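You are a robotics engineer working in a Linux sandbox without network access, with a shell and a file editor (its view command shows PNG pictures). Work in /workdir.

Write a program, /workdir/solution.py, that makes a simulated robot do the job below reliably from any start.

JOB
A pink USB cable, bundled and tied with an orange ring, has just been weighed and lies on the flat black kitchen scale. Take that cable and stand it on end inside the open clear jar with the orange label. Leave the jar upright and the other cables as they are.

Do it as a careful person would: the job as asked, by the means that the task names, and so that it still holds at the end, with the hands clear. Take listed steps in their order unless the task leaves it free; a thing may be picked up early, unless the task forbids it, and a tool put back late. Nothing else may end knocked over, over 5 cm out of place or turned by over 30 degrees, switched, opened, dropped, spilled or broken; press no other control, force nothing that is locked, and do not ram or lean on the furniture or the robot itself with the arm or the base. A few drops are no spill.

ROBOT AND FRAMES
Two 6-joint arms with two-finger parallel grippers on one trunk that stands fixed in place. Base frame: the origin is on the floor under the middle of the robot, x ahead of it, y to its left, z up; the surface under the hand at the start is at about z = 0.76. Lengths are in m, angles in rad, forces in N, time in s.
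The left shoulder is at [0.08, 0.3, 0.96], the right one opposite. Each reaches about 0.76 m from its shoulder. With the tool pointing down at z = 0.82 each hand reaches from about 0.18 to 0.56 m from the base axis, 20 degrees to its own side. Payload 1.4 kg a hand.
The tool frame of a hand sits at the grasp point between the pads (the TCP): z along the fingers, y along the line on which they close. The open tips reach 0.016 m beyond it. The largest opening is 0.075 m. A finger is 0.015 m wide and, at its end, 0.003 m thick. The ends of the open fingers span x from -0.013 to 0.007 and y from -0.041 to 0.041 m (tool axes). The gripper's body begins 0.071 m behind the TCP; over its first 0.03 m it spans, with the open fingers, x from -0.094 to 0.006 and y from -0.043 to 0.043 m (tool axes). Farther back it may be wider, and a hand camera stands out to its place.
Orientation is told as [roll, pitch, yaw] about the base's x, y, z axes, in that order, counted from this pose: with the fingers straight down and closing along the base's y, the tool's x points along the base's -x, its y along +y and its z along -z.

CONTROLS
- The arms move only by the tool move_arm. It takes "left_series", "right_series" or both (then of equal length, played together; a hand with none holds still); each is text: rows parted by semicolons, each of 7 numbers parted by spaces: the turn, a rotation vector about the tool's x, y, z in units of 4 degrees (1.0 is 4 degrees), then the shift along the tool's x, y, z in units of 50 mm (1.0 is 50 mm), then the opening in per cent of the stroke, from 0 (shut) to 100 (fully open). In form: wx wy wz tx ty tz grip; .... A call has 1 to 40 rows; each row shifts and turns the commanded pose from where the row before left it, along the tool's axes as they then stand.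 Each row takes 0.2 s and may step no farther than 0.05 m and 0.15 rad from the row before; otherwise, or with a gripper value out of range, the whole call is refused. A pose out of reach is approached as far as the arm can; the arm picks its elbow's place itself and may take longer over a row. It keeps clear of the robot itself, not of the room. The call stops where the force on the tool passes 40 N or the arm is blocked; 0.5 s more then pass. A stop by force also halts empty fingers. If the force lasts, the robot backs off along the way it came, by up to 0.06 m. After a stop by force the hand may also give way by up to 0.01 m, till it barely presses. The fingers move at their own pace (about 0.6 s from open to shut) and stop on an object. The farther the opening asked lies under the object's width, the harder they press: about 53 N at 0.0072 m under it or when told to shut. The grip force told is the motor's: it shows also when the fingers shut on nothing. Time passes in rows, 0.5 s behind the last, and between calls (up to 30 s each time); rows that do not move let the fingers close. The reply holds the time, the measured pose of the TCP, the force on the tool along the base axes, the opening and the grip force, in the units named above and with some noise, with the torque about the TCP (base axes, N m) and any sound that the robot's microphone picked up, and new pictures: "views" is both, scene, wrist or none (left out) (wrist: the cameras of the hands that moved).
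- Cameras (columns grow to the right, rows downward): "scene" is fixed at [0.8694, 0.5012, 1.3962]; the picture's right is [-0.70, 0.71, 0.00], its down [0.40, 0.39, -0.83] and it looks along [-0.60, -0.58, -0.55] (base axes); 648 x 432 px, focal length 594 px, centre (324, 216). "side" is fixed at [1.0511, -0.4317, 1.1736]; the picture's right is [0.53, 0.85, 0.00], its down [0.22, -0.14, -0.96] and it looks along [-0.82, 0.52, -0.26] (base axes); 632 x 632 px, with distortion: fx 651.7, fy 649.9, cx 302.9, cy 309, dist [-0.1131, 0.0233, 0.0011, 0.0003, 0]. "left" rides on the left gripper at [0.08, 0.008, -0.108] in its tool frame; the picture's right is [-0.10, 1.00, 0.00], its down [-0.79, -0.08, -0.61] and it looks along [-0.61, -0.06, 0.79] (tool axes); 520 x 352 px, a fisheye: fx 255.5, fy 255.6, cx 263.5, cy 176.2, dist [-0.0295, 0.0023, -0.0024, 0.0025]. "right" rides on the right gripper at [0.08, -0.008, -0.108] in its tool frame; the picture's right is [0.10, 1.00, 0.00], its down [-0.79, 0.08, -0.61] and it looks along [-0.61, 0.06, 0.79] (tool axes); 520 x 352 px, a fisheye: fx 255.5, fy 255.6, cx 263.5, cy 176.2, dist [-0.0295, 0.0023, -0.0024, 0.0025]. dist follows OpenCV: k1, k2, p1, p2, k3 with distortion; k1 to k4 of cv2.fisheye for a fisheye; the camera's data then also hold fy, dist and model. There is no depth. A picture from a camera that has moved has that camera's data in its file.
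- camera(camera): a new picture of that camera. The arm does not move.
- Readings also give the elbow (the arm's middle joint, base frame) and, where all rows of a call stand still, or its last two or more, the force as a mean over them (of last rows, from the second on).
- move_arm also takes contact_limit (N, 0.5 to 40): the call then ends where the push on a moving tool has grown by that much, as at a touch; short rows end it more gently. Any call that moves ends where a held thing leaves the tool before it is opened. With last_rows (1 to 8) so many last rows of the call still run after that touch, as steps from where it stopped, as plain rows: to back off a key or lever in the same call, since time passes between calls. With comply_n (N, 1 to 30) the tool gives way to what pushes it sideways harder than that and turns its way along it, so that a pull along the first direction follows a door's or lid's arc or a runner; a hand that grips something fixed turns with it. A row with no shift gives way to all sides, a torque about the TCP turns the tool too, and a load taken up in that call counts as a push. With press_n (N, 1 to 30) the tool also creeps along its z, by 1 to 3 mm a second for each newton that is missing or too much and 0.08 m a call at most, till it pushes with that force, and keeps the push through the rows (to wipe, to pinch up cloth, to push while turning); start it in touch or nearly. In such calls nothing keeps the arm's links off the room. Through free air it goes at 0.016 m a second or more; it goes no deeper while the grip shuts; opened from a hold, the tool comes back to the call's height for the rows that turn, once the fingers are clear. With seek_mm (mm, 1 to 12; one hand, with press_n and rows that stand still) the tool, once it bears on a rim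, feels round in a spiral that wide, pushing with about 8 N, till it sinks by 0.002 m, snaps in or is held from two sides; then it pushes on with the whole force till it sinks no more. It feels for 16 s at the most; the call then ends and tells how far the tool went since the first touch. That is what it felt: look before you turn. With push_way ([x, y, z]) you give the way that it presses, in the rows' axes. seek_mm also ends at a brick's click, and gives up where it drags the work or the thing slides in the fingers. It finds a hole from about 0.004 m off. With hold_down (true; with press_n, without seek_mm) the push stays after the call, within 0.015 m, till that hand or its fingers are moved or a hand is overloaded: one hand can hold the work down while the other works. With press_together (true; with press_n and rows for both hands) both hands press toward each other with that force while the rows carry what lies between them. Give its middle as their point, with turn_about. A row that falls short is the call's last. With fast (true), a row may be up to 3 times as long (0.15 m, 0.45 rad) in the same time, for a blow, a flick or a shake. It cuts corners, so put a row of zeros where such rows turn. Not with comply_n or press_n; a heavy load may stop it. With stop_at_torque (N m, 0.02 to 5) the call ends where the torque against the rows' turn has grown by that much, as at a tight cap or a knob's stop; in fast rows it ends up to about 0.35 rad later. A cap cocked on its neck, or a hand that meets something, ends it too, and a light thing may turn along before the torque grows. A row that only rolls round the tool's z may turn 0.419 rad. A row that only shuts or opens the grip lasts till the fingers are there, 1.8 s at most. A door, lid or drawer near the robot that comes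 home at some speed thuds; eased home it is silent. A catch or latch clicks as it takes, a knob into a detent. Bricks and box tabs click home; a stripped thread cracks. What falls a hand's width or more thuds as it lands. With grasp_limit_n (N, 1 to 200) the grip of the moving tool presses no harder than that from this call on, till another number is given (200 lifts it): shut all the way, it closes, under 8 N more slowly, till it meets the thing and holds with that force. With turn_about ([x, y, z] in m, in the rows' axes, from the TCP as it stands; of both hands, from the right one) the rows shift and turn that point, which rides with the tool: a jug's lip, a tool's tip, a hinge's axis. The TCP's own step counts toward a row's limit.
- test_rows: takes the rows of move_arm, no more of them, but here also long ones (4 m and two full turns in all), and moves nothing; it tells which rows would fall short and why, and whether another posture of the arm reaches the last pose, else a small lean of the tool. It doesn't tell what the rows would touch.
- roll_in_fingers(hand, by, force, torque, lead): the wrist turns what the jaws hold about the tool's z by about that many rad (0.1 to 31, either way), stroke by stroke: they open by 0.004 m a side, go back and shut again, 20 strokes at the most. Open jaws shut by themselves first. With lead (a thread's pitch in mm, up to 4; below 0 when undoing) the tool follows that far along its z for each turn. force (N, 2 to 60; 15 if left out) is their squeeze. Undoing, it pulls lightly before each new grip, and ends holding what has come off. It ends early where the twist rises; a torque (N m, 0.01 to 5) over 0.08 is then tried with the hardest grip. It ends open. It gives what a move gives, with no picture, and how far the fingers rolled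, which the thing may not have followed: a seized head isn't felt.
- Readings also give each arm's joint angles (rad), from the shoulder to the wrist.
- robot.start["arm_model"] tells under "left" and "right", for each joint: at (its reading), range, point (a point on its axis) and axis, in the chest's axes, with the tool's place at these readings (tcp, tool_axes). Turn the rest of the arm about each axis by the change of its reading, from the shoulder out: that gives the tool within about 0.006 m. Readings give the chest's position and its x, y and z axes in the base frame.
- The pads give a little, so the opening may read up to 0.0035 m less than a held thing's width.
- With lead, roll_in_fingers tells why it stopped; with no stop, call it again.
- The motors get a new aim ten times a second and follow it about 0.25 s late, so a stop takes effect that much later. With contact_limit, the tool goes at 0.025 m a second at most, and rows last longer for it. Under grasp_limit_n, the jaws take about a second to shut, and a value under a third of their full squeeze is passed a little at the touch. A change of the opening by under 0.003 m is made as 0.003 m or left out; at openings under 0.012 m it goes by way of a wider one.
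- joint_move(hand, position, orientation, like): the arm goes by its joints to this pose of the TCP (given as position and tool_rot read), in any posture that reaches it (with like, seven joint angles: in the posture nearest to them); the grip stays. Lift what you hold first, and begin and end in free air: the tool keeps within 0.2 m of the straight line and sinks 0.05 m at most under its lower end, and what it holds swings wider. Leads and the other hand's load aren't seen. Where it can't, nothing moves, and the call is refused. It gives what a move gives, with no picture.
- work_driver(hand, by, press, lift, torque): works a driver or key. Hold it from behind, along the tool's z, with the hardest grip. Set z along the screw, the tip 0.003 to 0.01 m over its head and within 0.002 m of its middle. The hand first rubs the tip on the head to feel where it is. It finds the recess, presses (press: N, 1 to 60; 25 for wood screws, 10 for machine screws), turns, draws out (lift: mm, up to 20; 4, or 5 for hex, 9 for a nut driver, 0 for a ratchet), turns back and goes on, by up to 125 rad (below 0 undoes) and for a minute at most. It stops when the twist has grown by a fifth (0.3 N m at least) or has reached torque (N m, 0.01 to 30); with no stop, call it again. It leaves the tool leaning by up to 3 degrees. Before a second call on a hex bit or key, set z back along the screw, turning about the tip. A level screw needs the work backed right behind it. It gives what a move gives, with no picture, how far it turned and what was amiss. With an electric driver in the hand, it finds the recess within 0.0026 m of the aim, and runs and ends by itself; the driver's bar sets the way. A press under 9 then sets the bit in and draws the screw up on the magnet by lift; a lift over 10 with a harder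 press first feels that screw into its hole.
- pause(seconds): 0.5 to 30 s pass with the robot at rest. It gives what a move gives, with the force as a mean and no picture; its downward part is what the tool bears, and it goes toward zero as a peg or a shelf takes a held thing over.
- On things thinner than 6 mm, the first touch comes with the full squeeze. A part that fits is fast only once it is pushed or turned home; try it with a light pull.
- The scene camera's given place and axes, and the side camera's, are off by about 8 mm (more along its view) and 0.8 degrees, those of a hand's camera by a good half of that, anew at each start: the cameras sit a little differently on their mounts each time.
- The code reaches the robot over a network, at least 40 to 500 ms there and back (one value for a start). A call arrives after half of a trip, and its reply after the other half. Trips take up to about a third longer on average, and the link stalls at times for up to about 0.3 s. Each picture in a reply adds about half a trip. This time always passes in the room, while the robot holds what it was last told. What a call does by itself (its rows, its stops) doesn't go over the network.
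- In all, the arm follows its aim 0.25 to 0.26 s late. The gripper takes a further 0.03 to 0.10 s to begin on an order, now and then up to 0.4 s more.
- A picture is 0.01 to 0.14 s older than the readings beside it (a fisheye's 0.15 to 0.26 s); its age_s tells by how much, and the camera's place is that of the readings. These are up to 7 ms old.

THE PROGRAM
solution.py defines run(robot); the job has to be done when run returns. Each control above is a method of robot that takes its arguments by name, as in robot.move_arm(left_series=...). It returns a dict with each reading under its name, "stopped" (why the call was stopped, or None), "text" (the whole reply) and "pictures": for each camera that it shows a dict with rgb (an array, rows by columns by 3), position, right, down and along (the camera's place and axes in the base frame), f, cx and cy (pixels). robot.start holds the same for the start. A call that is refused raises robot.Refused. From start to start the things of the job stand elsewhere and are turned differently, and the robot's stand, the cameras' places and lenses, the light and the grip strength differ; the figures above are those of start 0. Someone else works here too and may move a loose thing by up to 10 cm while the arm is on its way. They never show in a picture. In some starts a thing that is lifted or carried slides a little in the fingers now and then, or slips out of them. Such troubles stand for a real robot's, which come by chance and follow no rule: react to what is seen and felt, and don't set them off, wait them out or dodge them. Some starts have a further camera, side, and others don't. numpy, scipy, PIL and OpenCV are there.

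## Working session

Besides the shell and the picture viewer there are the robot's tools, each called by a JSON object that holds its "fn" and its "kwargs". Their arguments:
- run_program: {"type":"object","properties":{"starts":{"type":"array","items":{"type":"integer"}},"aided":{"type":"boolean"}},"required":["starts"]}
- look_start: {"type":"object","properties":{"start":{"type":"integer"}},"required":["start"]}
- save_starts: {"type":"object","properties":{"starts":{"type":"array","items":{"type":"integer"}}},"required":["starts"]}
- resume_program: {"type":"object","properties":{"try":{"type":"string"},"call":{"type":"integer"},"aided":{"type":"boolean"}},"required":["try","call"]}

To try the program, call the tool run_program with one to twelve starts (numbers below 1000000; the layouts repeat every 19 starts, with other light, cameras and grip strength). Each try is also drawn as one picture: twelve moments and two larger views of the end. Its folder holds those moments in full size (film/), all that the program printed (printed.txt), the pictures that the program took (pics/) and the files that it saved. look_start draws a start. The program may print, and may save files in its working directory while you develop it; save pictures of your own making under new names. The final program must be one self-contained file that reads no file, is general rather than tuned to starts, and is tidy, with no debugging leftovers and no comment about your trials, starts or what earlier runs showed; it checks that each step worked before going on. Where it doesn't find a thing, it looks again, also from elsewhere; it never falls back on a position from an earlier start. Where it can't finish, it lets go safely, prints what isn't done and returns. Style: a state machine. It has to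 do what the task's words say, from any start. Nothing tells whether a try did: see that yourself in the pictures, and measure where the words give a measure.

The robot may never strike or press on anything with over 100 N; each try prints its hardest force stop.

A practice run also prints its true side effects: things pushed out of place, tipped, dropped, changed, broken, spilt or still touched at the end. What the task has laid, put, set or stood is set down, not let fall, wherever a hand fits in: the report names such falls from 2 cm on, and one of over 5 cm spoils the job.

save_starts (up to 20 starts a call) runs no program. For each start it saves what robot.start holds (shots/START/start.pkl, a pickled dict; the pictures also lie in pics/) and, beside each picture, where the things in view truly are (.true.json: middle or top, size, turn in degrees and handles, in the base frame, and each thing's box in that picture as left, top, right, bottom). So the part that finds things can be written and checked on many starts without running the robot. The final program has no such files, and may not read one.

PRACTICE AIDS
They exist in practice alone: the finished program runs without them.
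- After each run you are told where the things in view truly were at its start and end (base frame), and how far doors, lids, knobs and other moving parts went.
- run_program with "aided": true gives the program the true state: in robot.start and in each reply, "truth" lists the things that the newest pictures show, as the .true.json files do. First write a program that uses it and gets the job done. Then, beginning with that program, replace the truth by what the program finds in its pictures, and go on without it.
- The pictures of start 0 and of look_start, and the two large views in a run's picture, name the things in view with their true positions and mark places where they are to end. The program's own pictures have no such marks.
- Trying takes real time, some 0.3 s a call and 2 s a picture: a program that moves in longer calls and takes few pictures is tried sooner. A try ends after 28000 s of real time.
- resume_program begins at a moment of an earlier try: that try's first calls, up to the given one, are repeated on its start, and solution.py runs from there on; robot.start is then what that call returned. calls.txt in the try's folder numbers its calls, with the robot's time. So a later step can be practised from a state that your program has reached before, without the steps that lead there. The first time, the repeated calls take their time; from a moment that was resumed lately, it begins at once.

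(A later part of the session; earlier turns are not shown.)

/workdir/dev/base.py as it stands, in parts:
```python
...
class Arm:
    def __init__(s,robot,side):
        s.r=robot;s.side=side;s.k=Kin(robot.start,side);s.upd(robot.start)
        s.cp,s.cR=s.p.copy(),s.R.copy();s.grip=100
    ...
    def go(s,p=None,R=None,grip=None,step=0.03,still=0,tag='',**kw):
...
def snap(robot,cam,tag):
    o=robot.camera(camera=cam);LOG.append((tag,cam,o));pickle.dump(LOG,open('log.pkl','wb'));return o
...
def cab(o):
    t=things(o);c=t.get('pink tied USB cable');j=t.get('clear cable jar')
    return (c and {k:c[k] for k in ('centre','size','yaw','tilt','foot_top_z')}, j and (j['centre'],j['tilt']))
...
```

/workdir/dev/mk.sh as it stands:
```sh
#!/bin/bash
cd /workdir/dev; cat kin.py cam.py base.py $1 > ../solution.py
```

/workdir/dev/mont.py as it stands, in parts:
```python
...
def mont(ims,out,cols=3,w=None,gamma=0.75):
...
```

{"fn": "run_program", "kwargs": {"starts": [0], "aided": true}}

```text
start 0: the program ran to its end; ended at 53 s after 44 calls; force stops 0; side effects: hank pink is still touched; picture: runs/003_start0/film.png
truly, at the start (base frame, m): pink tied USB cable middle [0.517, -0.149, 0.785], turned -90.0 degrees; clear cable jar middle [0.534, 0.206, 0.828], turned -128.0 degrees; kitchen scale tare button middle [0.414, -0.205, 0.779], slid to -0.0 (shut 0.0, open 0.002); kitchen scale middle [0.5, -0.15, 0.769], turned -90.0 degrees; copper wool tip cleaner middle [0.67, 0.143, 0.776], turned -90.0 degrees; holder jaw middle [0.704, 0.218, 0.776], slid to -0.0 (shut 0.0, open 0.03); circuit board holder middle [0.705, 0.217, 0.769], turned -112.0 degrees; rosin dish middle [0.711, 0.273, 0.763], turned -90.0 degrees; glass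 dipping dish middle [0.7, -0.185, 0.77], turned -90.0 degrees; green small USB plug middle [0.637, -0.084, 0.764], turned -122.0 degrees; soldering iron cord middle [0.745, -0.319, 0.768]; loose orange rubber ring middle [0.707, -0.125, 0.761]; copper wire spool middle [0.759, 0.364, 0.775], turned -90.0 degrees; green wide USB plug middle [0.641, -0.005, 0.763], turned 114.0 degrees; green untied USB cable middle [0.689, -0.05, 0.764]; paste pot lid middle [0.801, 0.266, 0.784], turned -90.0 degrees
truly, at the end (base frame, m): pink tied USB cable middle [0.533, 0.203, 1.004], turned -115.0 degrees; clear cable jar middle [0.534, 0.206, 0.828], turned -128.0 degrees; kitchen scale tare button middle [0.414, -0.205, 0.779], slid to -0.0 (shut 0.0, open 0.002); kitchen scale middle [0.5, -0.15, 0.769], turned -90.0 degrees; copper wool tip cleaner middle [0.67, 0.143, 0.776], turned -90.0 degrees; holder jaw middle [0.704, 0.218, 0.776], slid to -0.0 (shut 0.0, open 0.03); circuit board holder middle [0.705, 0.217, 0.769], turned -112.0 degrees; rosin dish middle [0.711, 0.273, 0.763], turned -90.0 degrees; green small USB plug middle [0.637, -0.084, 0.764], turned -122.0 degrees; lamp shade middle [0.875, 0.239, 0.984], turned to -0.0 degrees (shut -25.0, open 35.0); green wide USB plug middle [0.641, -0.005, 0.763], turned 114.0 degrees; paste pot lid middle [0.801, 0.266, 0.784], turned -90.0 degrees; green solder spool middle [0.793, 0.21, 0.775], turned -110.0 degrees; copper wire spool middle [0.759, 0.364, 0.775], turned -90.0 degrees; green paste pot middle [0.801, 0.266, 0.773], turned -90.0 degrees; glass dipping dish middle [0.7, -0.185, 0.77], turned -90.0 degrees
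truly, parts that move: kitchen scale tare button slides from 0 (shut) to 2 (open) mm: -0 at the start, -0 to -0 on the way, -0 at the end; holder jaw slides from 0 (shut) to 30 (open) mm: -0 at the start, -0 to -0 on the way, -0 at the end; lamp shade turns from -25 (shut) to 35 (open) degrees: -0 at the start, -0 to -0 on the way, -0 at the end
5] F [-0.6, 0.4, 0.4] gap 0.045 0.1 q [ 42.  19. 124. -50.  98.  46.] stop None
  settle left t=38.4 cmd [ 0.4641 -0.0638  0.9958] err mm [-3.3 -3.9 12.7] rot deg [-1.8 -1.6 -0.9] F [-2.8, 1.1, 0.1] gap 0.0451 0.5 q [ 41.  19. 123. -50.  98.  46.] stop None
  settle left t=39.5 cmd [ 0.4643 -0.062   0.9921] err mm [-3.4 -5.7 16. ] rot deg [-2.4 -2.  -1.3] F [-3.2, 1.6, 1.7] gap 0.0452 0.4 q [ 41.  19. 123. -50.  98.  46.] stop None
({'centre': [0.478, -0.094, 0.998], 'size': [0.117, 0.038, 0.013], 'yaw': -57.0, 'tilt': 42, 'foot_top_z': [0.966, 1.031]}, ([0.534, 0.206, 0.828], 0))
({'centre': [0.478, -0.094, 0.998], 'size': [0.117, 0.038, 0.013], 'yaw': -57.0, 'tilt': 42, 'foot_top_z': [0.966, 1.031]}, ([0.534, 0.206, 0.828], 0))
({'centre': [0.478, -0.094, 0.998], 'size': [0.117, 0.038, 0.013], 'yaw': -57.0, 'tilt': 42, 'foot_top_z': [0.966, 1.031]}, ([0.534, 0.206, 0.828], 0))
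close left t=42.7 cmd [ 0.4643 -0.062   0.9921] err mm [ -8.  -14.6  26.7] rot deg [-4.1 -3.3 -3.1] F [-3.7, -0.1, 0.9] gap 0.0126 52.9 q [ 42.  19. 123. -51.  96.  46.] stop None
open right t=44.3 cmd [ 0.4832 -0.1012  1.0131] err mm [ -3.3   0.3 -13.7] rot deg [-0.3  1.  -0.3] F [1.9, 1.7, -0.7] gap 0.0529 0.1 q [10. 19. 96. 33. 57. 80.] stop None
 right t=45.6 cmd [ 0.4614 -0.1382  1.0551] err mm [ -2.1   0.4 -13.5] rot deg [-0.1  0.7 -0.3] F [-4.7, 1.8, -4.5] gap 0.0529 0.0 q [ 4. 12. 94. 44. 54. 74.] stop None
({'centre': [0.486, -0.082, 0.978], 'size': [0.117, 0.038, 0.013], 'yaw': -52.0, 'tilt': 45, 'foot_top_z': [0.94, 1.016]}, ([0.534, 0.206, 0.828], 0))
({'centre': [0.486, -0.081, 0.978], 'size': [0.117, 0.038, 0.013], 'yaw': -52.0, 'tilt': 45, 'foot_top_z': [0.94, 1.016]}, ([0.534, 0.206, 0.828], 0))
({'centre': [0.486, -0.081, 0.978], 'size': [0.117, 0.038, 0.013], 'yaw': -52.0, 'tilt': 45, 'foot_top_z': [0.94, 1.016]}, ([0.534, 0.206, 0.828], 0))
 left t=48.7 cmd [0.4224 0.0148 1.0272] err mm [ 2.5 -0.5 -2.2] rot deg [-0.1  0.1  0.3] F [4.0, -3.8, -1.7] gap 0.0125 52.5 q [ 35.  -0. 139. -42.  93.  45.] stop None
 left t=51.6 cmd [0.534 0.206 1.03 ] err mm [-1.7 -3.  -0.2] rot deg [-0.2 -0.1  0. ] F [-11.3, 2.3, -8.0] gap 0.0124 52.7 q [12. 40. 39. 76. 90.  0.] stop None
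({'centre': [0.533, 0.203, 1.004], 'size': [0.117, 0.038, 0.013], 'yaw': -115.0, 'tilt': 88, 'foot_top_z': [0.945, 1.063]}, ([0.534, 0.206, 0.828], 0))
({'centre': [0.533, 0.203, 1.004], 'size': [0.117, 0.038, 0.013], 'yaw': -115.0, 'tilt': 88, 'foot_top_z': [0.945, 1.063]}, ([0.534, 0.206, 0.828], 0))
```

```bash
cd /workdir; R=runs/003_start0; grep -v "^\(left_\|right_\|chest\)" $R/printed.txt | cut -c1-190 | head -42; cat > dev/show.py <<'EOF'
import sys,pickle;from mont import mont
R,cols,w=sys.argv[1],int(sys.argv[2]),int(sys.argv[3])
L=pickle.load(open(R+'/log.pkl','rb'));sel=sys.argv[4:]
ims=[]
for tag,c,o in L:
    if not sel or f'{tag}:{c}' in sel or tag in sel:
        im=o['pictures'][c]['rgb'][:,:,::-1].copy()
        if c=='side': im=im[150:578]
        import cv2;cv2.putText(im,f'{tag}:{c}',(3,15),0,0.5,(0,255,255),1);ims.append(im)
mont(ims,'/workdir/v/a.png',cols,w)
EOF
cd dev; python3 show.py ../$R 3 600 down closed lifted:right h0 h1 h2:left top
```

```text
 right t=1.1 cmd [ 0.3933 -0.302   0.9245] err mm [-1.4 -0.4 -6.9] rot deg [ 0.   0.7 -0.1] F [1.0, 1.1, -1.7] gap 0.075 0.0 q [-0. 25. 88. 68. 90. -0.] stop None
 right t=4.8 cmd [ 0.517 -0.149  0.9  ] err mm [-2.2 -3.7  2.6] rot deg [-0.4 -0.   0.1] F [-8.7, -2.4, -1.0] gap 0.075 0.0 q [ 11.  46.  58.  74.  85. 101.] stop None
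 right t=6.3 cmd [ 0.517 -0.149  0.82 ] err mm [ 3.3 -1.1  6.7] rot deg [ 0.1 -0.8  0.1] F [1.4, -0.8, 2.5] gap 0.056 0.0 q [ 11.  50.  69.  59.  85. 101.] stop None
  settle right t=7.3 cmd [ 0.5137 -0.1479  0.8183] err mm [ 3.6 -1.4  4.9] rot deg [ 0.1 -1.  -0.2] F [1.9, -0.4, 1.6] gap 0.056 0.1 q [ 11.  50.  70.  59.  85. 102.] stop None
ring [ 0.51810897 -0.15109251  0.79      ]
  settle right t=8.8 cmd [ 0.5145 -0.1497  0.8101] err mm [ 0.2 -0.3  2.8] rot deg [-0.  -0.1 -0.1] F [-8.6, -2.5, 0.8] gap 0.056 0.0 q [ 11.  51.  70.  59.  85. 101.] stop None
  settle right t=9.8 cmd [ 0.5179 -0.1508  0.8122] err mm [-0.8 -0.6  1.6] rot deg [-0.1  0.3  0. ] F [1.0, 0.1, 0.7] gap 0.056 0.1 q [ 11.  51.  70.  58.  85. 101.] stop None
  settle right t=10.9 cmd [ 0.5189 -0.1505  0.8134] err mm [-0.5 -0.3 -1.8] rot deg [0.  0.2 0.1] F [2.0, 0.7, 0.3] gap 0.056 0.1 q [ 11.  51.  71.  57.  85. 101.] stop None
press right t=13.6 cmd [ 0.5189 -0.1505  0.8134] err mm [  2.4   1.7 -20. ] rot deg [ 0.2 -0.8  0.3] F [0.2, -0.7, 1.5] gap 0.056 0.1 q [ 11.  53.  72.  53.  85. 101.] stop None
time: 13.6
 ht_position: [0.5213, -0.1488, 0.7934]
right joints allow a turn about the tool's z of: [0.175, -3.84]
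({'centre': [0.517, -0.149, 0.785], 'size': [0.117, 0.038, 0.013], 'yaw': -90.0, 'tilt': 0, 'foot_top_z': [0.778, 0.791]}, ([0.534, 0.206, 0.828], 0))
 right t=15.7 cmd [ 0.5213 -0.1488  0.7964] err mm [-0.4  0.1 -3. ] rot deg [ 0.3 -0.7  0.3] F [2.2, -0.2, 0.0] gap 0.056 0.0 q [ 11.  53.  72.  53.  85. 101.] stop None
 right t=16.7 cmd [ 0.5213 -0.1488  0.7994] err mm [-1.5 -0.2 -6.1] rot deg [ 0.2 -0.5  0.4] F [1.0, -0.4, -0.3] gap 0.056 0.1 q [ 11.  53.  72.  53.  85. 101.] stop None
close right t=18.8 cmd [ 0.5213 -0.1488  0.7994] err mm [-3.  -0.2 -5.9] rot deg [ 0.  0. -0.] F [-3.7, -1.5, -0.7] gap 0.0192 52.5 q [ 11.  53.  72.  54.  85. 101.] stop None
({'centre': [0.517, -0.148, 0.785], 'size': [0.117, 0.038, 0.013], 'yaw': -93.0, 'tilt': 0, 'foot_top_z': [0.778, 0.792]}, ([0.534, 0.206, 0.828], 0))
 right t=20.5 cmd [ 0.5213 -0.1488  0.8494] err mm [ -3.9  -1.3 -14.1] rot deg [-0.1  1.   0. ] F [6.5, 1.3, -1.8] gap 0.0192 52.9 q [ 11.  50.  67.  63.  85. 101.] stop None
({'centre': [0.515, -0.148, 0.826], 'size': [0.117, 0.038, 0.013], 'yaw': -92.0, 'tilt': 1, 'foot_top_z': [0.819, 0.833]}, ([0.534, 0.206, 0.828], 0))
({'centre': [0.515, -0.148, 0.826], 'size': [0.117, 0.038, 0.013], 'yaw': -92.0, 'tilt': 1, 'foot_top_z': [0.819, 0.833]}, ([0.534, 0.206, 0.828], 0))
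 right t=24.2 cmd [ 0.48 -0.1   1.  ] err mm [ -3.2   1.2 -13.1] rot deg [-0.2  0.9 -0.2] F [-3.2, 0.2, -1.6] gap 0.0191 53.0 q [10. 19. 98. 31. 57. 80.] stop None
  settle right t=25.2 cmd [ 0.4832 -0.1012  1.0131] err mm [ -4.    1.1 -14.7] rot deg [-0.4  1.1 -0.2] F [3.4, 0.3, -1.2] gap 0.0191 52.7 q [10. 19. 96. 33. 57. 80.] stop None
 left t=27.0 cmd [0.3482 0.3008 1.0152] err mm [-1.  -0.3 -3.5] rot deg [-0.   0.8  0.1] F [1.2, -0.1, -1.8] gap 0.075 0.2 q [-0. 14. 82. 85. 90. -0.] stop None
 left t=30.5 cmd [0.3778 0.0893 1.041 ] err mm [ 1.7 -0.6  4.1] rot deg [ 0.2 -0.   0.1] F [0.0, 2.0, 4.1] gap 0.045 0.1 q [ 25. -22. 152. -37.  82.  45.] stop None
 left t=32.3 cmd [ 0.4027 -0.0273  1.0091] err mm [-1.1  1.5 -2.8] rot deg [ 0.7  0.1 -0.1] F [-3.3, 4.5, 0.6] gap 0.045 0.1 q [ 43.   5. 140. -51. 100.  45.] stop None
  settle left t=33.4 cmd [ 0.4039 -0.0287  1.0119] err mm [-0.4  1.4 -2.3] rot deg [ 0.5  0.2 -0.1] F [-2.0, 2.1, 2.0] gap 0.045 0.0 q [ 43.   5. 140. -52. 100.  46.] stop None
({'centre': [0.477, -0.094, 0.999], 'size': [0.117, 0.038, 0.013], 'yaw': -57.0, 'tilt': 42, 'foot_top_z': [0.966, 1.031]}, ([0.534, 0.206, 0.828], 0))
({'centre': [0.477, -0.094, 0.999], 'size': [0.117, 0.038, 0.013], 'yaw': -57.0, 'tilt': 42, 'foot_top_z': [0.966, 1.031]}, ([0.534, 0.206, 0.828], 0))
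({'centre': [0.477, -0.094, 0.999], 'size': [0.117, 0.038, 0.013], 'yaw': -57.0, 'tilt': 42, 'foot_top_z': [0.966, 1.031]}, ([0.534, 0.206, 0.828], 0))
 left t=36.3 cmd [ 0.461  -0.0659  1.0047] err mm [-2.2 -0.5  4.7] rot deg [-0.2 -0.6 -0.4] F [-5.3, 2.9, 1.0] gap 0.045 0.0 q [ 42.  19. 124. -50.  98.  46.] stop None
  settle left t=37.3 cmd [ 0.4631 -0.0653  1.    ] err mm [-3.1 -2.1  8.9] rot deg [-1.1 -1.3 -0.5] F [-0.6, 0.4, 0.4] gap 0.045 0.1 q [ 42.  19. 124. -50.  98.  46.] stop None
  settle left t=38.4 cmd [ 0.4641 -0.0638  0.9958] err mm [-3.3 -3.9 12.7] rot deg [-1.8 -1.6 -0.9] F [-2.8, 1.1, 0.1] gap 0.0451 0.5 q [ 41.  19. 123. -50.  98.  46.] stop None
  settle left t=39.5 cmd [ 0.4643 -0.062   0.9921] err mm [-3.4 -5.7 16. ] rot deg [-2.4 -2.  -1.3] F [-3.2, 1.6, 1.7] gap 0.0452 0.4 q [ 41.  19. 123. -50.  98.  46.] stop None
({'centre': [0.478, -0.094, 0.998], 'size': [0.117, 0.038, 0.013], 'yaw': -57.0, 'tilt': 42, 'foot_top_z': [0.966, 1.031]}, ([0.534, 0.206, 0.828], 0))
({'centre': [0.478, -0.094, 0.998], 'size': [0.117, 0.038, 0.013], 'yaw': -57.0, 'tilt': 42, 'foot_top_z': [0.966, 1.031]}, ([0.534, 0.206, 0.828], 0))
({'centre': [0.478, -0.094, 0.998], 'size': [0.117, 0.038, 0.013], 'yaw': -57.0, 'tilt': 42, 'foot_top_z': [0.966, 1.031]}, ([0.534, 0.206, 0.828], 0))
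close left t=42.7 cmd [ 0.4643 -0.062   0.9921] err mm [ -8.  -14.6  26.7] rot deg [-4.1 -3.3 -3.1] F [-3.7, -0.1, 0.9] gap 0.0126 52.9 q [ 42.  19. 123. -51.  96.  46.] stop None
open right t=44.3 cmd [ 0.4832 -0.1012  1.0131] err mm [ -3.3   0.3 -13.7] rot deg [-0.3  1.  -0.3] F [1.9, 1.7, -0.7] gap 0.0529 0.1 q [10. 19. 96. 33. 57. 80.] stop None
 right t=45.6 cmd [ 0.4614 -0.1382  1.0551] err mm [ -2.1   0.4 -13.5] rot deg [-0.1  0.7 -0.3] F [-4.7, 1.8, -4.5] gap 0.0529 0.0 q [ 4. 12. 94. 44. 54. 74.] stop None
({'centre': [0.486, -0.082, 0.978], 'size': [0.117, 0.038, 0.013], 'yaw': -52.0, 'tilt': 45, 'foot_top_z': [0.94, 1.016]}, ([0.534, 0.206, 0.828], 0))
({'centre': [0.486, -0.081, 0.978], 'size': [0.117, 0.038, 0.013], 'yaw': -52.0, 'tilt': 45, 'foot_top_z': [0.94, 1.016]}, ([0.534, 0.206, 0.828], 0))
({'centre': [0.486, -0.081, 0.978], 'size': [0.117, 0.038, 0.013], 'yaw': -52.0, 'tilt': 45, 'foot_top_z': [0.94, 1.016]}, ([0.534, 0.206, 0.828], 0))
```

View /workdir/v/a.png

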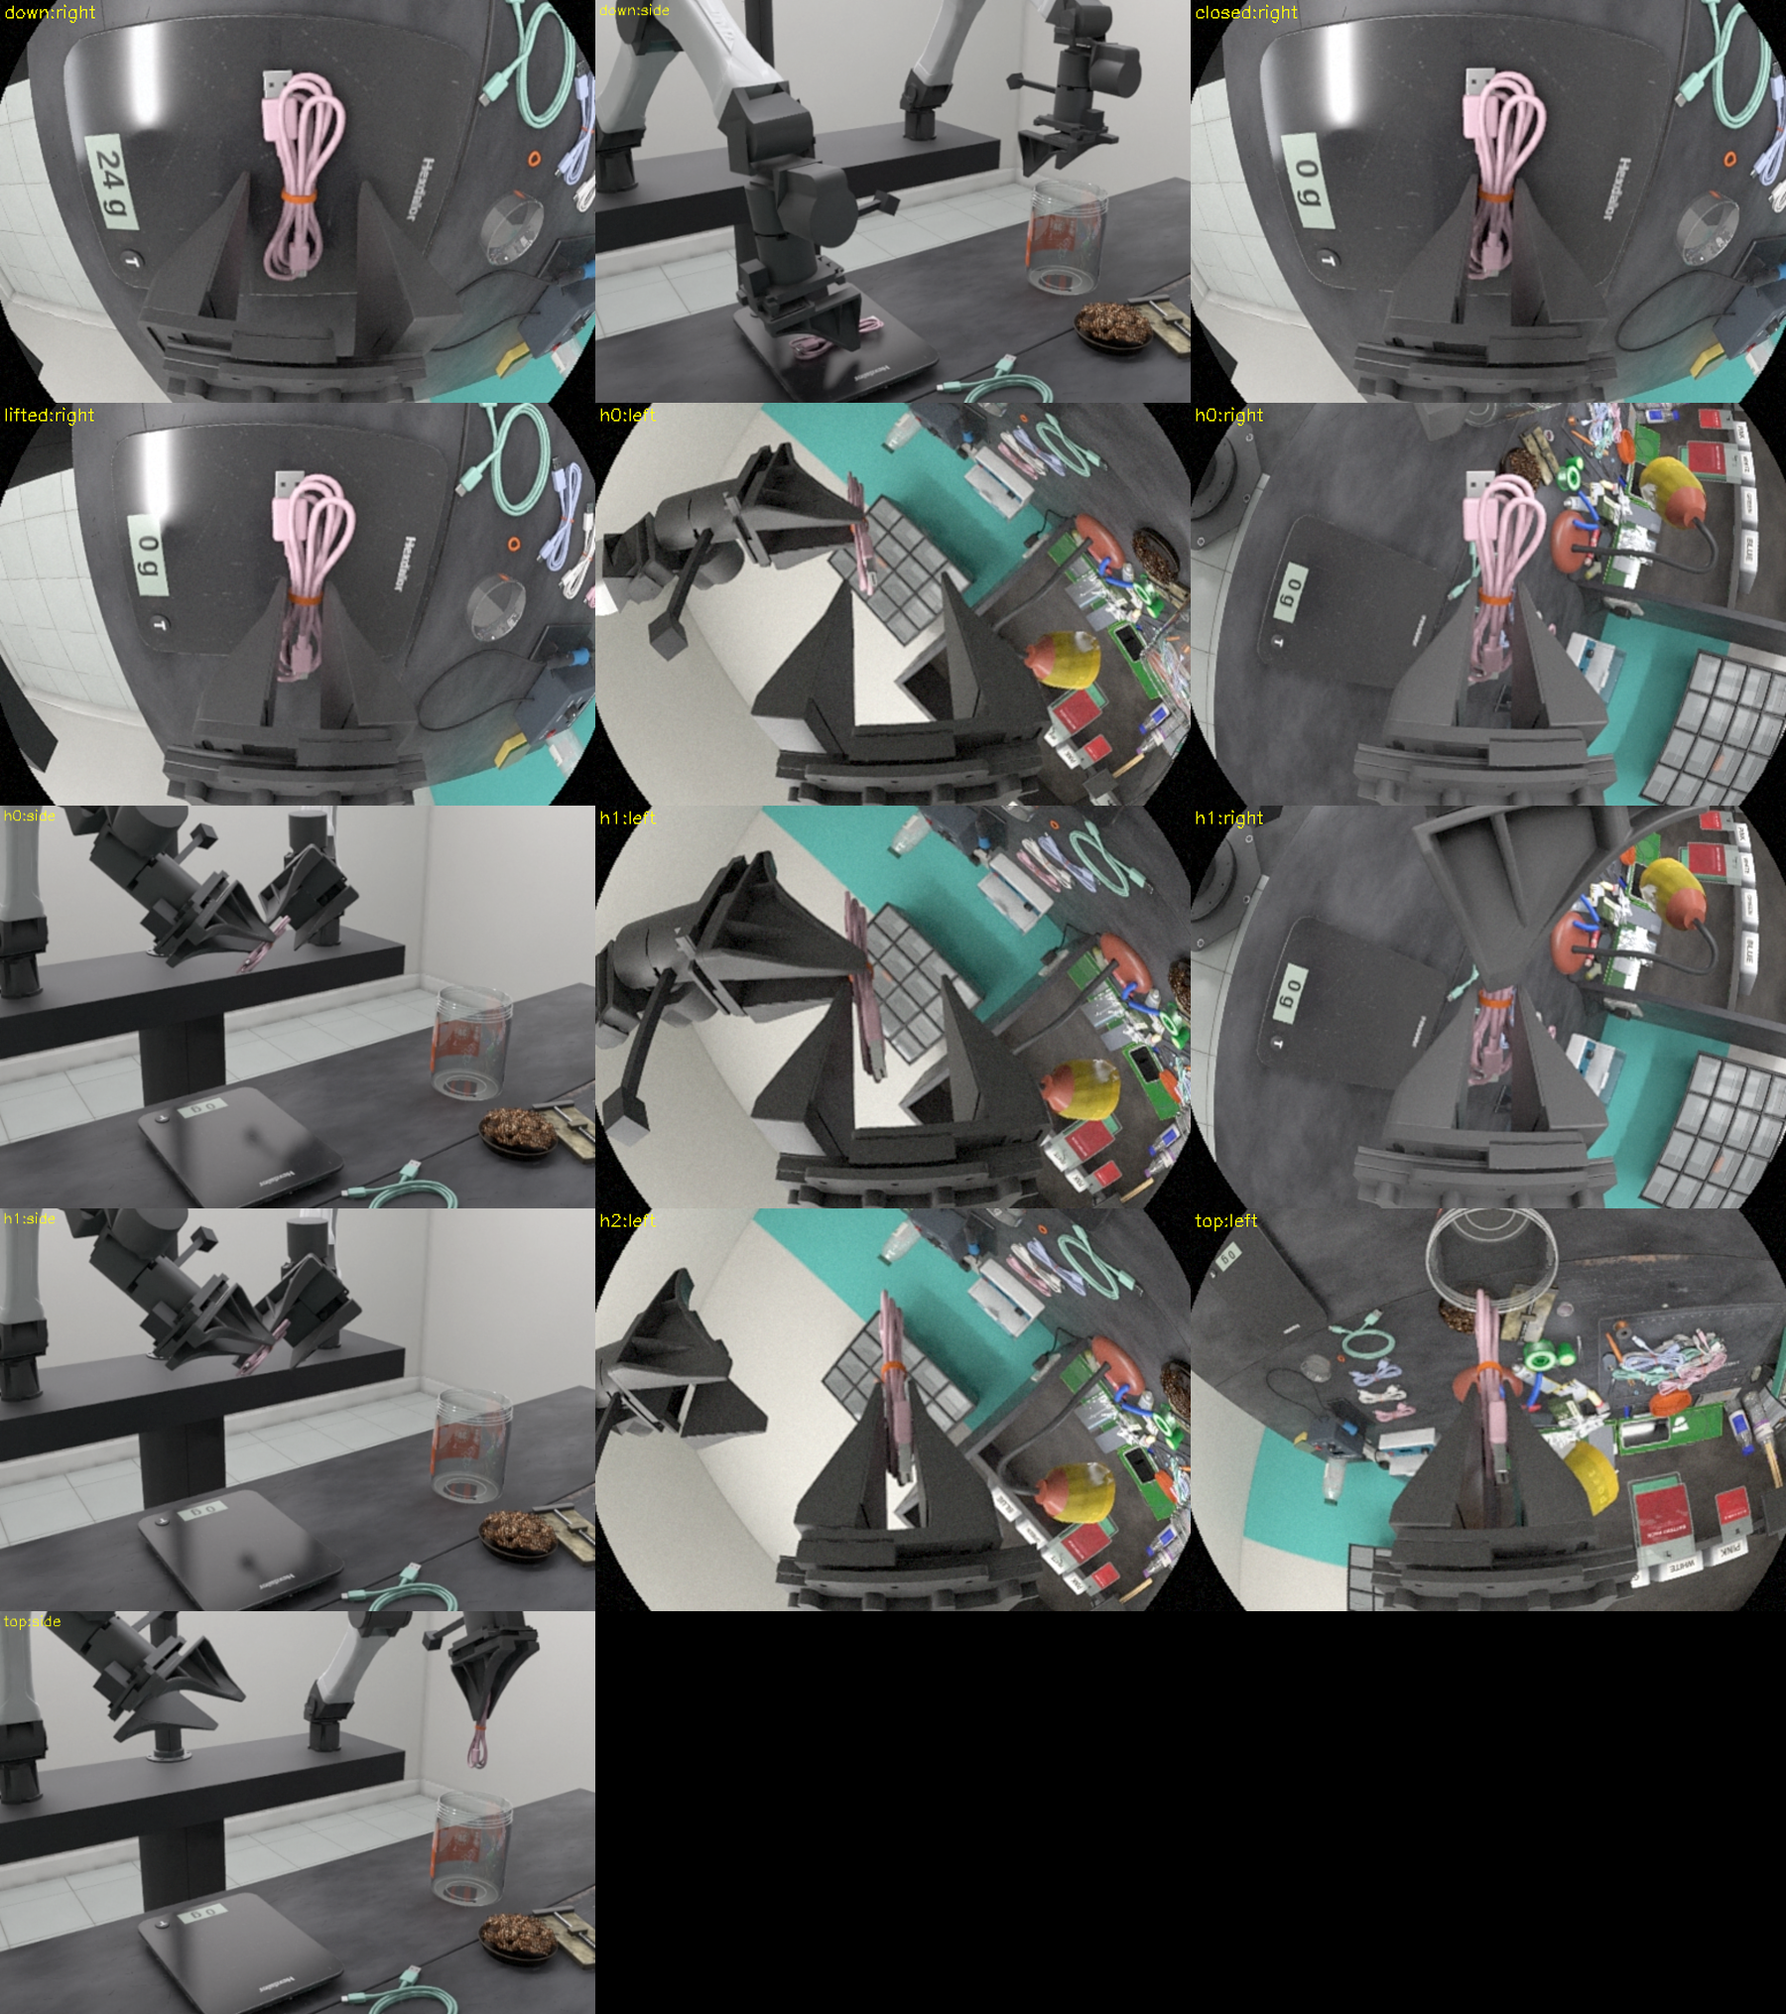

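```bash
cd /workdir/dev; tail -5 ../runs/003_start0/calls.txt; sed -i "s/s.k=Kin(robot.start,side)/s.k=Kin(robot.start if 'arm_model' in robot.start else pickle.load(open('\/workdir\/shots\/0\/start.pkl','rb')),side)/" base.py
cat > e3.py <<'EOF'
def run(robot):
    print(robot.start.keys())
    L=Arm(robot,'left');L.grip=0
    j=np.array([0.534,0.206])
    for z in (0.97,0.92,0.885):
        o=snap(robot,'side','d');c=np.array(cab(o)[0]['centre']);print(cab(o))
        L.go([*(L.cp[:2]+j-c[:2]),z])
    o=snap(robot,'side','low');print(cab(o));snap(robot,'left','low')
    c=np.array(cab(o)[0]['centre']);L.go([*(L.cp[:2]+j-c[:2]),L.cp[2]-0.005])
    for i in range(14):
        L.go(L.cp-[0,0,0.004],still=2);print(L.p[2],L.o['left_mean force'],cab(snap(robot,'side','step')))
        if i>3 and L.p[2]-L.cp[2]>0.02: break
    snap(robot,'left','down');snap(robot,'side','down')
    L.go(L.cp+[0,0,0.012]);print(cab(snap(robot,'side','relax')))
    L.go(grip=28,still=2);print(cab(snap(robot,'side','open')));snap(robot,'left','open')
    L.go(L.cp+[0,0,0.1],step=0.01);print(cab(snap(robot,'side','out')));snap(robot,'left','out')
    robot.pause(seconds=3);print(cab(snap(robot,'side','end')))
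EOF
./mk.sh e3.py
```

```text
40 46.9 s camera
41 48.7 s move_arm
42 51.6 s move_arm
43 52.1 s camera
44 52.6 s camera
```

{"fn": "resume_program", "kwargs": {"try": "003_start0", "call": 42, "aided": true}}

```text
start 0: the program ran to its end; ended at 99 s after 47 calls; force stops 0; side effects: none; picture: runs/004_start0/film.png
truly, at the start (base frame, m): pink tied USB cable middle [0.517, -0.149, 0.785], turned -90.0 degrees; clear cable jar middle [0.534, 0.206, 0.828], turned -128.0 degrees; kitchen scale tare button middle [0.414, -0.205, 0.779], slid to -0.0 (shut 0.0, open 0.002); kitchen scale middle [0.5, -0.15, 0.769], turned -90.0 degrees; copper wool tip cleaner middle [0.67, 0.143, 0.776], turned -90.0 degrees; holder jaw middle [0.704, 0.218, 0.776], slid to -0.0 (shut 0.0, open 0.03); circuit board holder middle [0.705, 0.217, 0.769], turned -112.0 degrees; rosin dish middle [0.711, 0.273, 0.763], turned -90.0 degrees; glass dipping dish middle [0.7, -0.185, 0.77], turned -90.0 degrees; green small USB plug middle [0.637, -0.084, 0.764], turned -122.0 degrees; soldering iron cord middle [0.745, -0.319, 0.768]; loose orange rubber ring middle [0.707, -0.125, 0.761]; copper wire spool middle [0.759, 0.364, 0.775], turned -90.0 degrees; green wide USB plug middle [0.641, -0.005, 0.763], turned 114.0 degrees; green untied USB cable middle [0.689, -0.05, 0.764]; paste pot lid middle [0.801, 0.266, 0.784], turned -90.0 degrees
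truly, at the end (base frame, m): pink tied USB cable middle [0.552, 0.2, 0.821], turned 170.0 degrees; clear cable jar middle [0.533, 0.205, 0.828], turned -129.0 degrees; copper wool tip cleaner middle [0.67, 0.143, 0.776], turned -90.0 degrees; holder jaw middle [0.704, 0.218, 0.776], slid to -0.0 (shut 0.0, open 0.03); circuit board holder middle [0.705, 0.217, 0.769], turned -112.0 degrees; rosin dish middle [0.711, 0.273, 0.763], turned -90.0 degrees; kitchen scale tare button middle [0.414, -0.205, 0.779], slid to -0.0 (shut 0.0, open 0.002); kitchen scale middle [0.5, -0.15, 0.769], turned -90.0 degrees; green wide USB plug middle [0.641, -0.005, 0.763], turned 114.0 degrees; green solder spool middle [0.793, 0.21, 0.775], turned -110.0 degrees; paste pot lid middle [0.801, 0.266, 0.784], turned -90.0 degrees; copper wire spool middle [0.759, 0.364, 0.775], turned -90.0 degrees; green paste pot middle [0.801, 0.266, 0.773], turned -90.0 degrees; green untied USB cable middle [0.689, -0.05, 0.764]; green small USB plug middle [0.637, -0.084, 0.764], turned -122.0 degrees; lamp shade middle [0.875, 0.239, 0.984], turned to -0.0 degrees (shut -25.0, open 35.0)
truly, parts that move: kitchen scale tare button slides from 0 (shut) to 2 (open) mm: -0 at the start, -0 to -0 on the way, -0 at the end; holder jaw slides from 0 (shut) to 30 (open) mm: -0 at the start, -0 to -0 on the way, -0 at the end; lamp shade turns from -25 (shut) to 35 (open) degrees: -0 at the start, -0 to -0 on the way, -0 at the end
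'foot_top_z': [0.765, 0.882]}, ([0.534, 0.206, 0.828], 0))
 left t=78.5 cmd [0.5312 0.1998 0.84  ] err mm [ 3.4  2.7 10.2] rot deg [ 0.1 -0.4 -0.1] F [-0.3, -0.1, 2.8] gap 0.0124 52.7 q [12. 38. 85. 32. 90.  0.] stop None
0.8502 [-1.45, 0.45, 2.9] ({'centre': [0.536, 0.205, 0.822], 'size': [0.117, 0.038, 0.013], 'yaw': -119.0, 'tilt': 89, 'foot_top_z': [0.764, 0.881]}, ([0.534, 0.206, 0.828], 0))
 left t=80.5 cmd [0.5312 0.1998 0.836 ] err mm [ 3.9  2.8 14. ] rot deg [ 0.  -0.6 -0.1] F [1.9, -0.2, 5.6] gap 0.0124 53.3 q [12. 38. 85. 32. 90.  0.] stop None
0.85 [2.77, -0.22, 5.74] ({'centre': [0.537, 0.205, 0.822], 'size': [0.117, 0.038, 0.013], 'yaw': -112.0, 'tilt': 89, 'foot_top_z': [0.764, 0.881]}, ([0.534, 0.206, 0.828], 0))
 left t=82.4 cmd [0.5312 0.1998 0.832 ] err mm [ 4.6  2.6 17.7] rot deg [ 0.  -0.7 -0.1] F [1.3, -0.3, 5.6] gap 0.0124 52.8 q [12. 38. 85. 31. 90.  0.] stop None
0.8497 [1.67, -0.08, 6.88] ({'centre': [0.537, 0.205, 0.822], 'size': [0.117, 0.038, 0.013], 'yaw': -100.0, 'tilt': 89, 'foot_top_z': [0.764, 0.881]}, ([0.534, 0.206, 0.828], 0))
 left t=84.4 cmd [0.5312 0.1998 0.828 ] err mm [ 5.7  2.9 21.5] rot deg [-0.  -1.  -0.1] F [4.6, 0.2, 8.5] gap 0.0124 52.8 q [12. 38. 85. 31. 90.  0.] stop None
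0.8495 [4.04, -0.67, 8.77] ({'centre': [0.539, 0.204, 0.822], 'size': [0.117, 0.038, 0.013], 'yaw': -86.0, 'tilt': 89, 'foot_top_z': [0.764, 0.881]}, ([0.535, 0.206, 0.828], 0))
 left t=87.0 cmd [0.5312 0.1998 0.84  ] err mm [ 6.3  2.7 10.7] rot deg [-0.1 -1.3 -0.1] F [-4.0, 0.3, 2.1] gap 0.0124 53.0 q [12. 38. 85. 31. 90.  0.] stop None
({'centre': [0.54, 0.204, 0.822], 'size': [0.117, 0.038, 0.013], 'yaw': -74.0, 'tilt': 89, 'foot_top_z': [0.764, 0.881]}, ([0.535, 0.206, 0.828], 0))
 left t=89.2 cmd [0.5312 0.1998 0.84  ] err mm [ 6.3  2.7 10.6] rot deg [-0.3 -1.3 -0.1] F [-0.9, 0.7, 1.8] gap 0.0214 0.0 q [12. 38. 85. 31. 90.  0.] stop None
({'centre': [0.554, 0.201, 0.821], 'size': [0.117, 0.038, 0.013], 'yaw': 171.0, 'tilt': 90, 'foot_top_z': [0.76, 0.882]}, ([0.535, 0.206, 0.828], 0))
 left t=93.2 cmd [0.5312 0.1998 0.94  ] err mm [ 0.7  3.1 -6.2] rot deg [ 0.2  0.8 -0.3] F [4.9, -1.1, -0.1] gap 0.0214 0.1 q [12. 35. 70. 51. 90.  0.] stop None
({'centre': [0.552, 0.2, 0.821], 'size': [0.117, 0.038, 0.013], 'yaw': 170.0, 'tilt': 90, 'foot_top_z': [0.76, 0.882]}, ([0.533, 0.205, 0.828], 0))
({'centre': [0.552, 0.2, 0.821], 'size': [0.117, 0.038, 0.013], 'yaw': 170.0, 'tilt': 90, 'foot_top_z': [0.76, 0.882]}, ([0.533, 0.205, 0.828], 0))
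```

```bash
cd /workdir; R=runs/004_start0; head -24 $R/printed.txt | cut -c1-170 | sed "s/'size': \[0.117, 0.038, 0.013\], //"; cd dev; python3 - <<'EOF'
import pickle,cv2;from mont import mont
L=pickle.load(open('../runs/004_start0/log.pkl','rb'));ims=[]
for tag,c,o in L:
    im=o['pictures'][c]['rgb'][:,:,::-1]
    if c=='side' and tag in('low','down','open','end'): ims.append(im[230:480,400:600])
ims+=[o['pictures'][c]['rgb'][:250,160:360,::-1] for tag,c,o in L if c=='left']
mont(ims,'../v/a.png',4,450)
EOF
```

```text
dict_keys(['stopped', 'text', 'time', 'left_position', 'left_tool_rot', 'left_force', 'left_ft_torque', 'left_finger_gap', 'left_finger_force', 'left_joint angles', 'left
({'centre': [0.533, 0.203, 1.004], 'yaw': -115.0, 'tilt': 88, 'foot_top_z': [0.945, 1.063]}, ([0.534, 0.206, 0.828], 0))
 left t=53.6 cmd [0.5332 0.2058 0.97  ] err mm [ 0.8  2.3 -4.9] rot deg [0.4 1.2 0.1] F [9.8, -3.4, 2.6] gap 0.0124 52.9 q [11. 36. 61. 59. 90. -0.] stop None
({'centre': [0.533, 0.208, 0.935], 'yaw': -159.0, 'tilt': 89, 'foot_top_z': [0.876, 0.994]}, ([0.534, 0.206, 0.828], 0))
 left t=55.3 cmd [0.5342 0.2038 0.92  ] err mm [ 0.6  3.7 -4.1] rot deg [0.3 0.9 0.1] F [8.9, -1.7, 1.2] gap 0.0124 53.2 q [11. 36. 73. 47. 90. -0.] stop None
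({'centre': [0.535, 0.208, 0.887], 'yaw': -154.0, 'tilt': 89, 'foot_top_z': [0.828, 0.946]}, ([0.534, 0.206, 0.828], 0))
 left t=57.0 cmd [0.5332 0.2018 0.885 ] err mm [1.7 3.4 3.6] rot deg [ 0.2  0.1 -0.1] F [-1.7, 1.8, 1.2] gap 0.0124 53.1 q [11. 36. 79. 40. 90.  0.] stop None
({'centre': [0.536, 0.208, 0.86], 'yaw': -135.0, 'tilt': 89, 'foot_top_z': [0.801, 0.919]}, ([0.534, 0.206, 0.828], 0))
 left t=59.1 cmd [0.5312 0.1998 0.88  ] err mm [1.1 3.7 2.6] rot deg [ 0.2  0.1 -0.1] F [6.1, -1.0, 0.8] gap 0.0124 52.8 q [12. 36. 80. 39. 90.  0.] stop None
 left t=60.6 cmd [0.5312 0.1998 0.876 ] err mm [1.1 3.4 3.9] rot deg [ 0.2  0.1 -0.1] F [1.2, -0.5, 0.7] gap 0.0124 52.5 q [12. 36. 81. 38. 90.  0.] stop None
0.8799 [1.48, 0.1, 1.32] ({'centre': [0.534, 0.206, 0.851], 'yaw': -136.0, 'tilt': 89, 'foot_top_z': [0.793, 0.91]}, ([0.534, 0.206, 0.828]
 left t=62.6 cmd [0.5312 0.1998 0.872 ] err mm [1.5 3.2 6.1] rot deg [ 0.1 -0.1 -0.1] F [1.1, 0.7, 1.4] gap 0.0124 53.1 q [12. 36. 81. 37. 90.  0.] stop None
0.8781 [0.74, 0.04, 1.54] ({'centre': [0.534, 0.206, 0.85], 'yaw': -130.0, 'tilt': 89, 'foot_top_z': [0.791, 0.908]}, ([0.534, 0.206, 0.828
 left t=64.6 cmd [0.5312 0.1998 0.868 ] err mm [0.6 3.4 5.2] rot deg [ 0.1 -0.1 -0.1] F [0.3, -0.5, 1.2] gap 0.0124 53.2 q [12. 36. 83. 36. 90.  0.] stop None
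0.8732 [1.91, -0.27, 1.52] ({'centre': [0.533, 0.206, 0.845], 'yaw': -132.0, 'tilt': 89, 'foot_top_z': [0.786, 0.903]}, ([0.534, 0.206, 0.8
 left t=66.8 cmd [0.5312 0.1998 0.864 ] err mm [1.7 3.3 7.5] rot deg [ 0.1 -0.4 -0.1] F [-0.2, 0.4, 1.4] gap 0.0124 53.2 q [12. 36. 83. 36. 90.  0.] stop None
0.8715 [0.17, -0.14, 1.72] ({'centre': [0.534, 0.205, 0.843], 'yaw': -118.0, 'tilt': 89, 'foot_top_z': [0.785, 0.902]}, ([0.534, 0.206, 0.8
 left t=68.7 cmd [0.5312 0.1998 0.86  ] err mm [1.9 2.9 6.5] rot deg [ 0.1 -0.3 -0.1] F [-0.4, -0.3, 0.7] gap 0.0124 52.5 q [12. 37. 83. 35. 90.  0.] stop None
0.8665 [1.44, 0.02, 2.18] ({'centre': [0.535, 0.205, 0.838], 'yaw': -123.0, 'tilt': 89, 'foot_top_z': [0.78, 0.897]}, ([0.534, 0.206, 0.828
 left t=70.6 cmd [0.5312 0.1998 0.856 ] err mm [2.2 3.  7.7] rot deg [ 0.1 -0.3 -0.1] F [-0.4, 0.2, 2.2] gap 0.0124 52.9 q [12. 37. 84. 34. 90.  0.] stop None
0.8637 [0.27, 0.21, 2.09] ({'centre': [0.535, 0.205, 0.835], 'yaw': -122.0, 'tilt': 89, 'foot_top_z': [0.777, 0.894]}, ([0.534, 0.206, 0.82
 left t=72.6 cmd [0.5312 0.1998 0.852 ] err mm [2.2 3.2 6.3] rot deg [ 0.1 -0.2 -0.1] F [0.6, -0.7, 0.7] gap 0.0124 52.8 q [12. 37. 84. 33. 90.  0.] stop None
0.8583 [0.95, 0.26, 1.65] ({'centre': [0.535, 0.205, 0.83], 'yaw': -127.0, 'tilt': 89, 'foot_top_z': [0.771, 0.889]}, ([0.534, 0.206, 0.828
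 left t=74.5 cmd [0.5312 0.1998 0.848 ] err mm [2.7 3.  7.1] rot deg [ 0.1 -0.3 -0.1] F [-0.6, 0.2, 1.3] gap 0.0124 53.1 q [12. 38. 84. 33. 90.  0.] stop None
```

View /workdir/v/a.png

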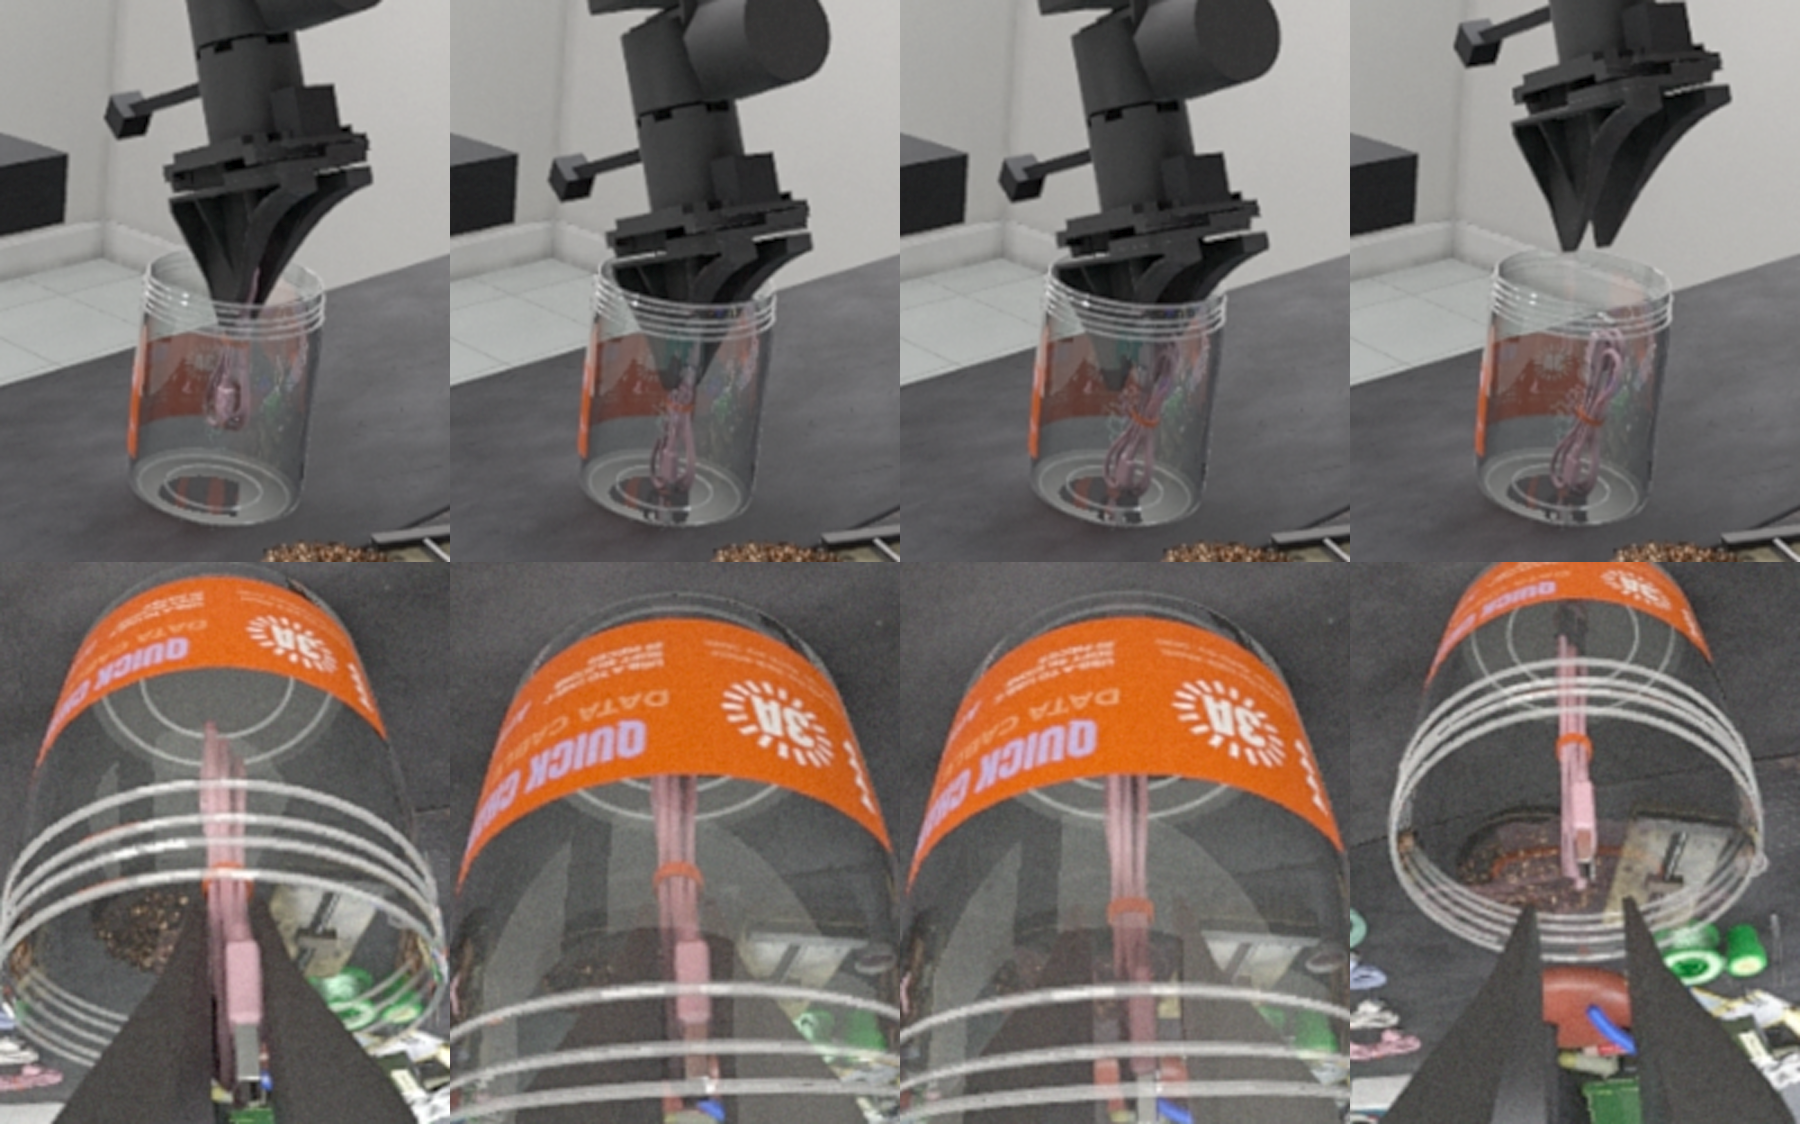

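{"fn": "save_starts", "kwargs": {"starts": [19,20,21,22,23,24,25,26,27,28,29,30,31,32,33,34,35,36,37,38]}}

```text
shots/19: start.pkl, pics/000_scene.true.json, pics/000_right.true.json, pics/000_left.true.json, pics/000_side.true.json
shots/20: start.pkl, pics/000_scene.true.json, pics/000_right.true.json, pics/000_left.true.json, pics/000_side.true.json
shots/21: start.pkl, pics/000_scene.true.json, pics/000_right.true.json, pics/000_left.true.json, pics/000_side.true.json
shots/22: start.pkl, pics/000_scene.true.json, pics/000_right.true.json, pics/000_left.true.json, pics/000_side.true.json
shots/23: start.pkl, pics/000_scene.true.json, pics/000_right.true.json, pics/000_left.true.json, pics/000_side.true.json
shots/24: start.pkl, pics/000_scene.true.json, pics/000_right.true.json, pics/000_left.true.json, pics/000_side.true.json
shots/25: start.pkl, pics/000_scene.true.json, pics/000_right.true.json, pics/000_left.true.json, pics/000_side.true.json
shots/26: start.pkl, pics/000_scene.true.json, pics/000_right.true.json, pics/000_left.true.json, pics/000_side.true.json
shots/27: start.pkl, pics/000_scene.true.json, pics/000_right.true.json, pics/000_left.true.json, pics/000_side.true.json
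shots/28: start.pkl, pics/000_scene.true.json, pics/000_right.true.json, pics/000_left.true.json, pics/000_side.true.json
shots/29: start.pkl, pics/000_scene.true.json, pics/000_right.true.json, pics/000_left.true.json, pics/000_side.true.json
shots/30: start.pkl, pics/000_scene.true.json, pics/000_right.true.json, pics/000_left.true.json, pics/000_side.true.json
shots/31: start.pkl, pics/000_scene.true.json, pics/000_right.true.json, pics/000_left.true.json, pics/000_side.true.json
shots/32: start.pkl, pics/000_scene.true.json, pics/000_right.true.json, pics/000_left.true.json, pics/000_side.true.json
shots/33: start.pkl, pics/000_scene.true.json, pics/000_right.true.json, pics/000_left.true.json, pics/000_side.true.json
shots/34: start.pkl, pics/000_scene.true.json, pics/000_right.true.json, pics/000_left.true.json, pics/000_side.true.json
shots/35: start.pkl, pics/000_scene.true.json, pics/000_right.true.json, pics/000_left.true.json, pics/000_side.true.json
shots/36: start.pkl, pics/000_scene.true.json, pics/000_right.true.json, pics/000_left.true.json, pics/000_side.true.json
shots/37: start.pkl, pics/000_scene.true.json, pics/000_right.true.json, pics/000_left.true.json, pics/000_side.true.json
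shots/38: start.pkl, pics/000_scene.true.json, pics/000_right.true.json, pics/000_left.true.json, pics/000_side.true.json
```

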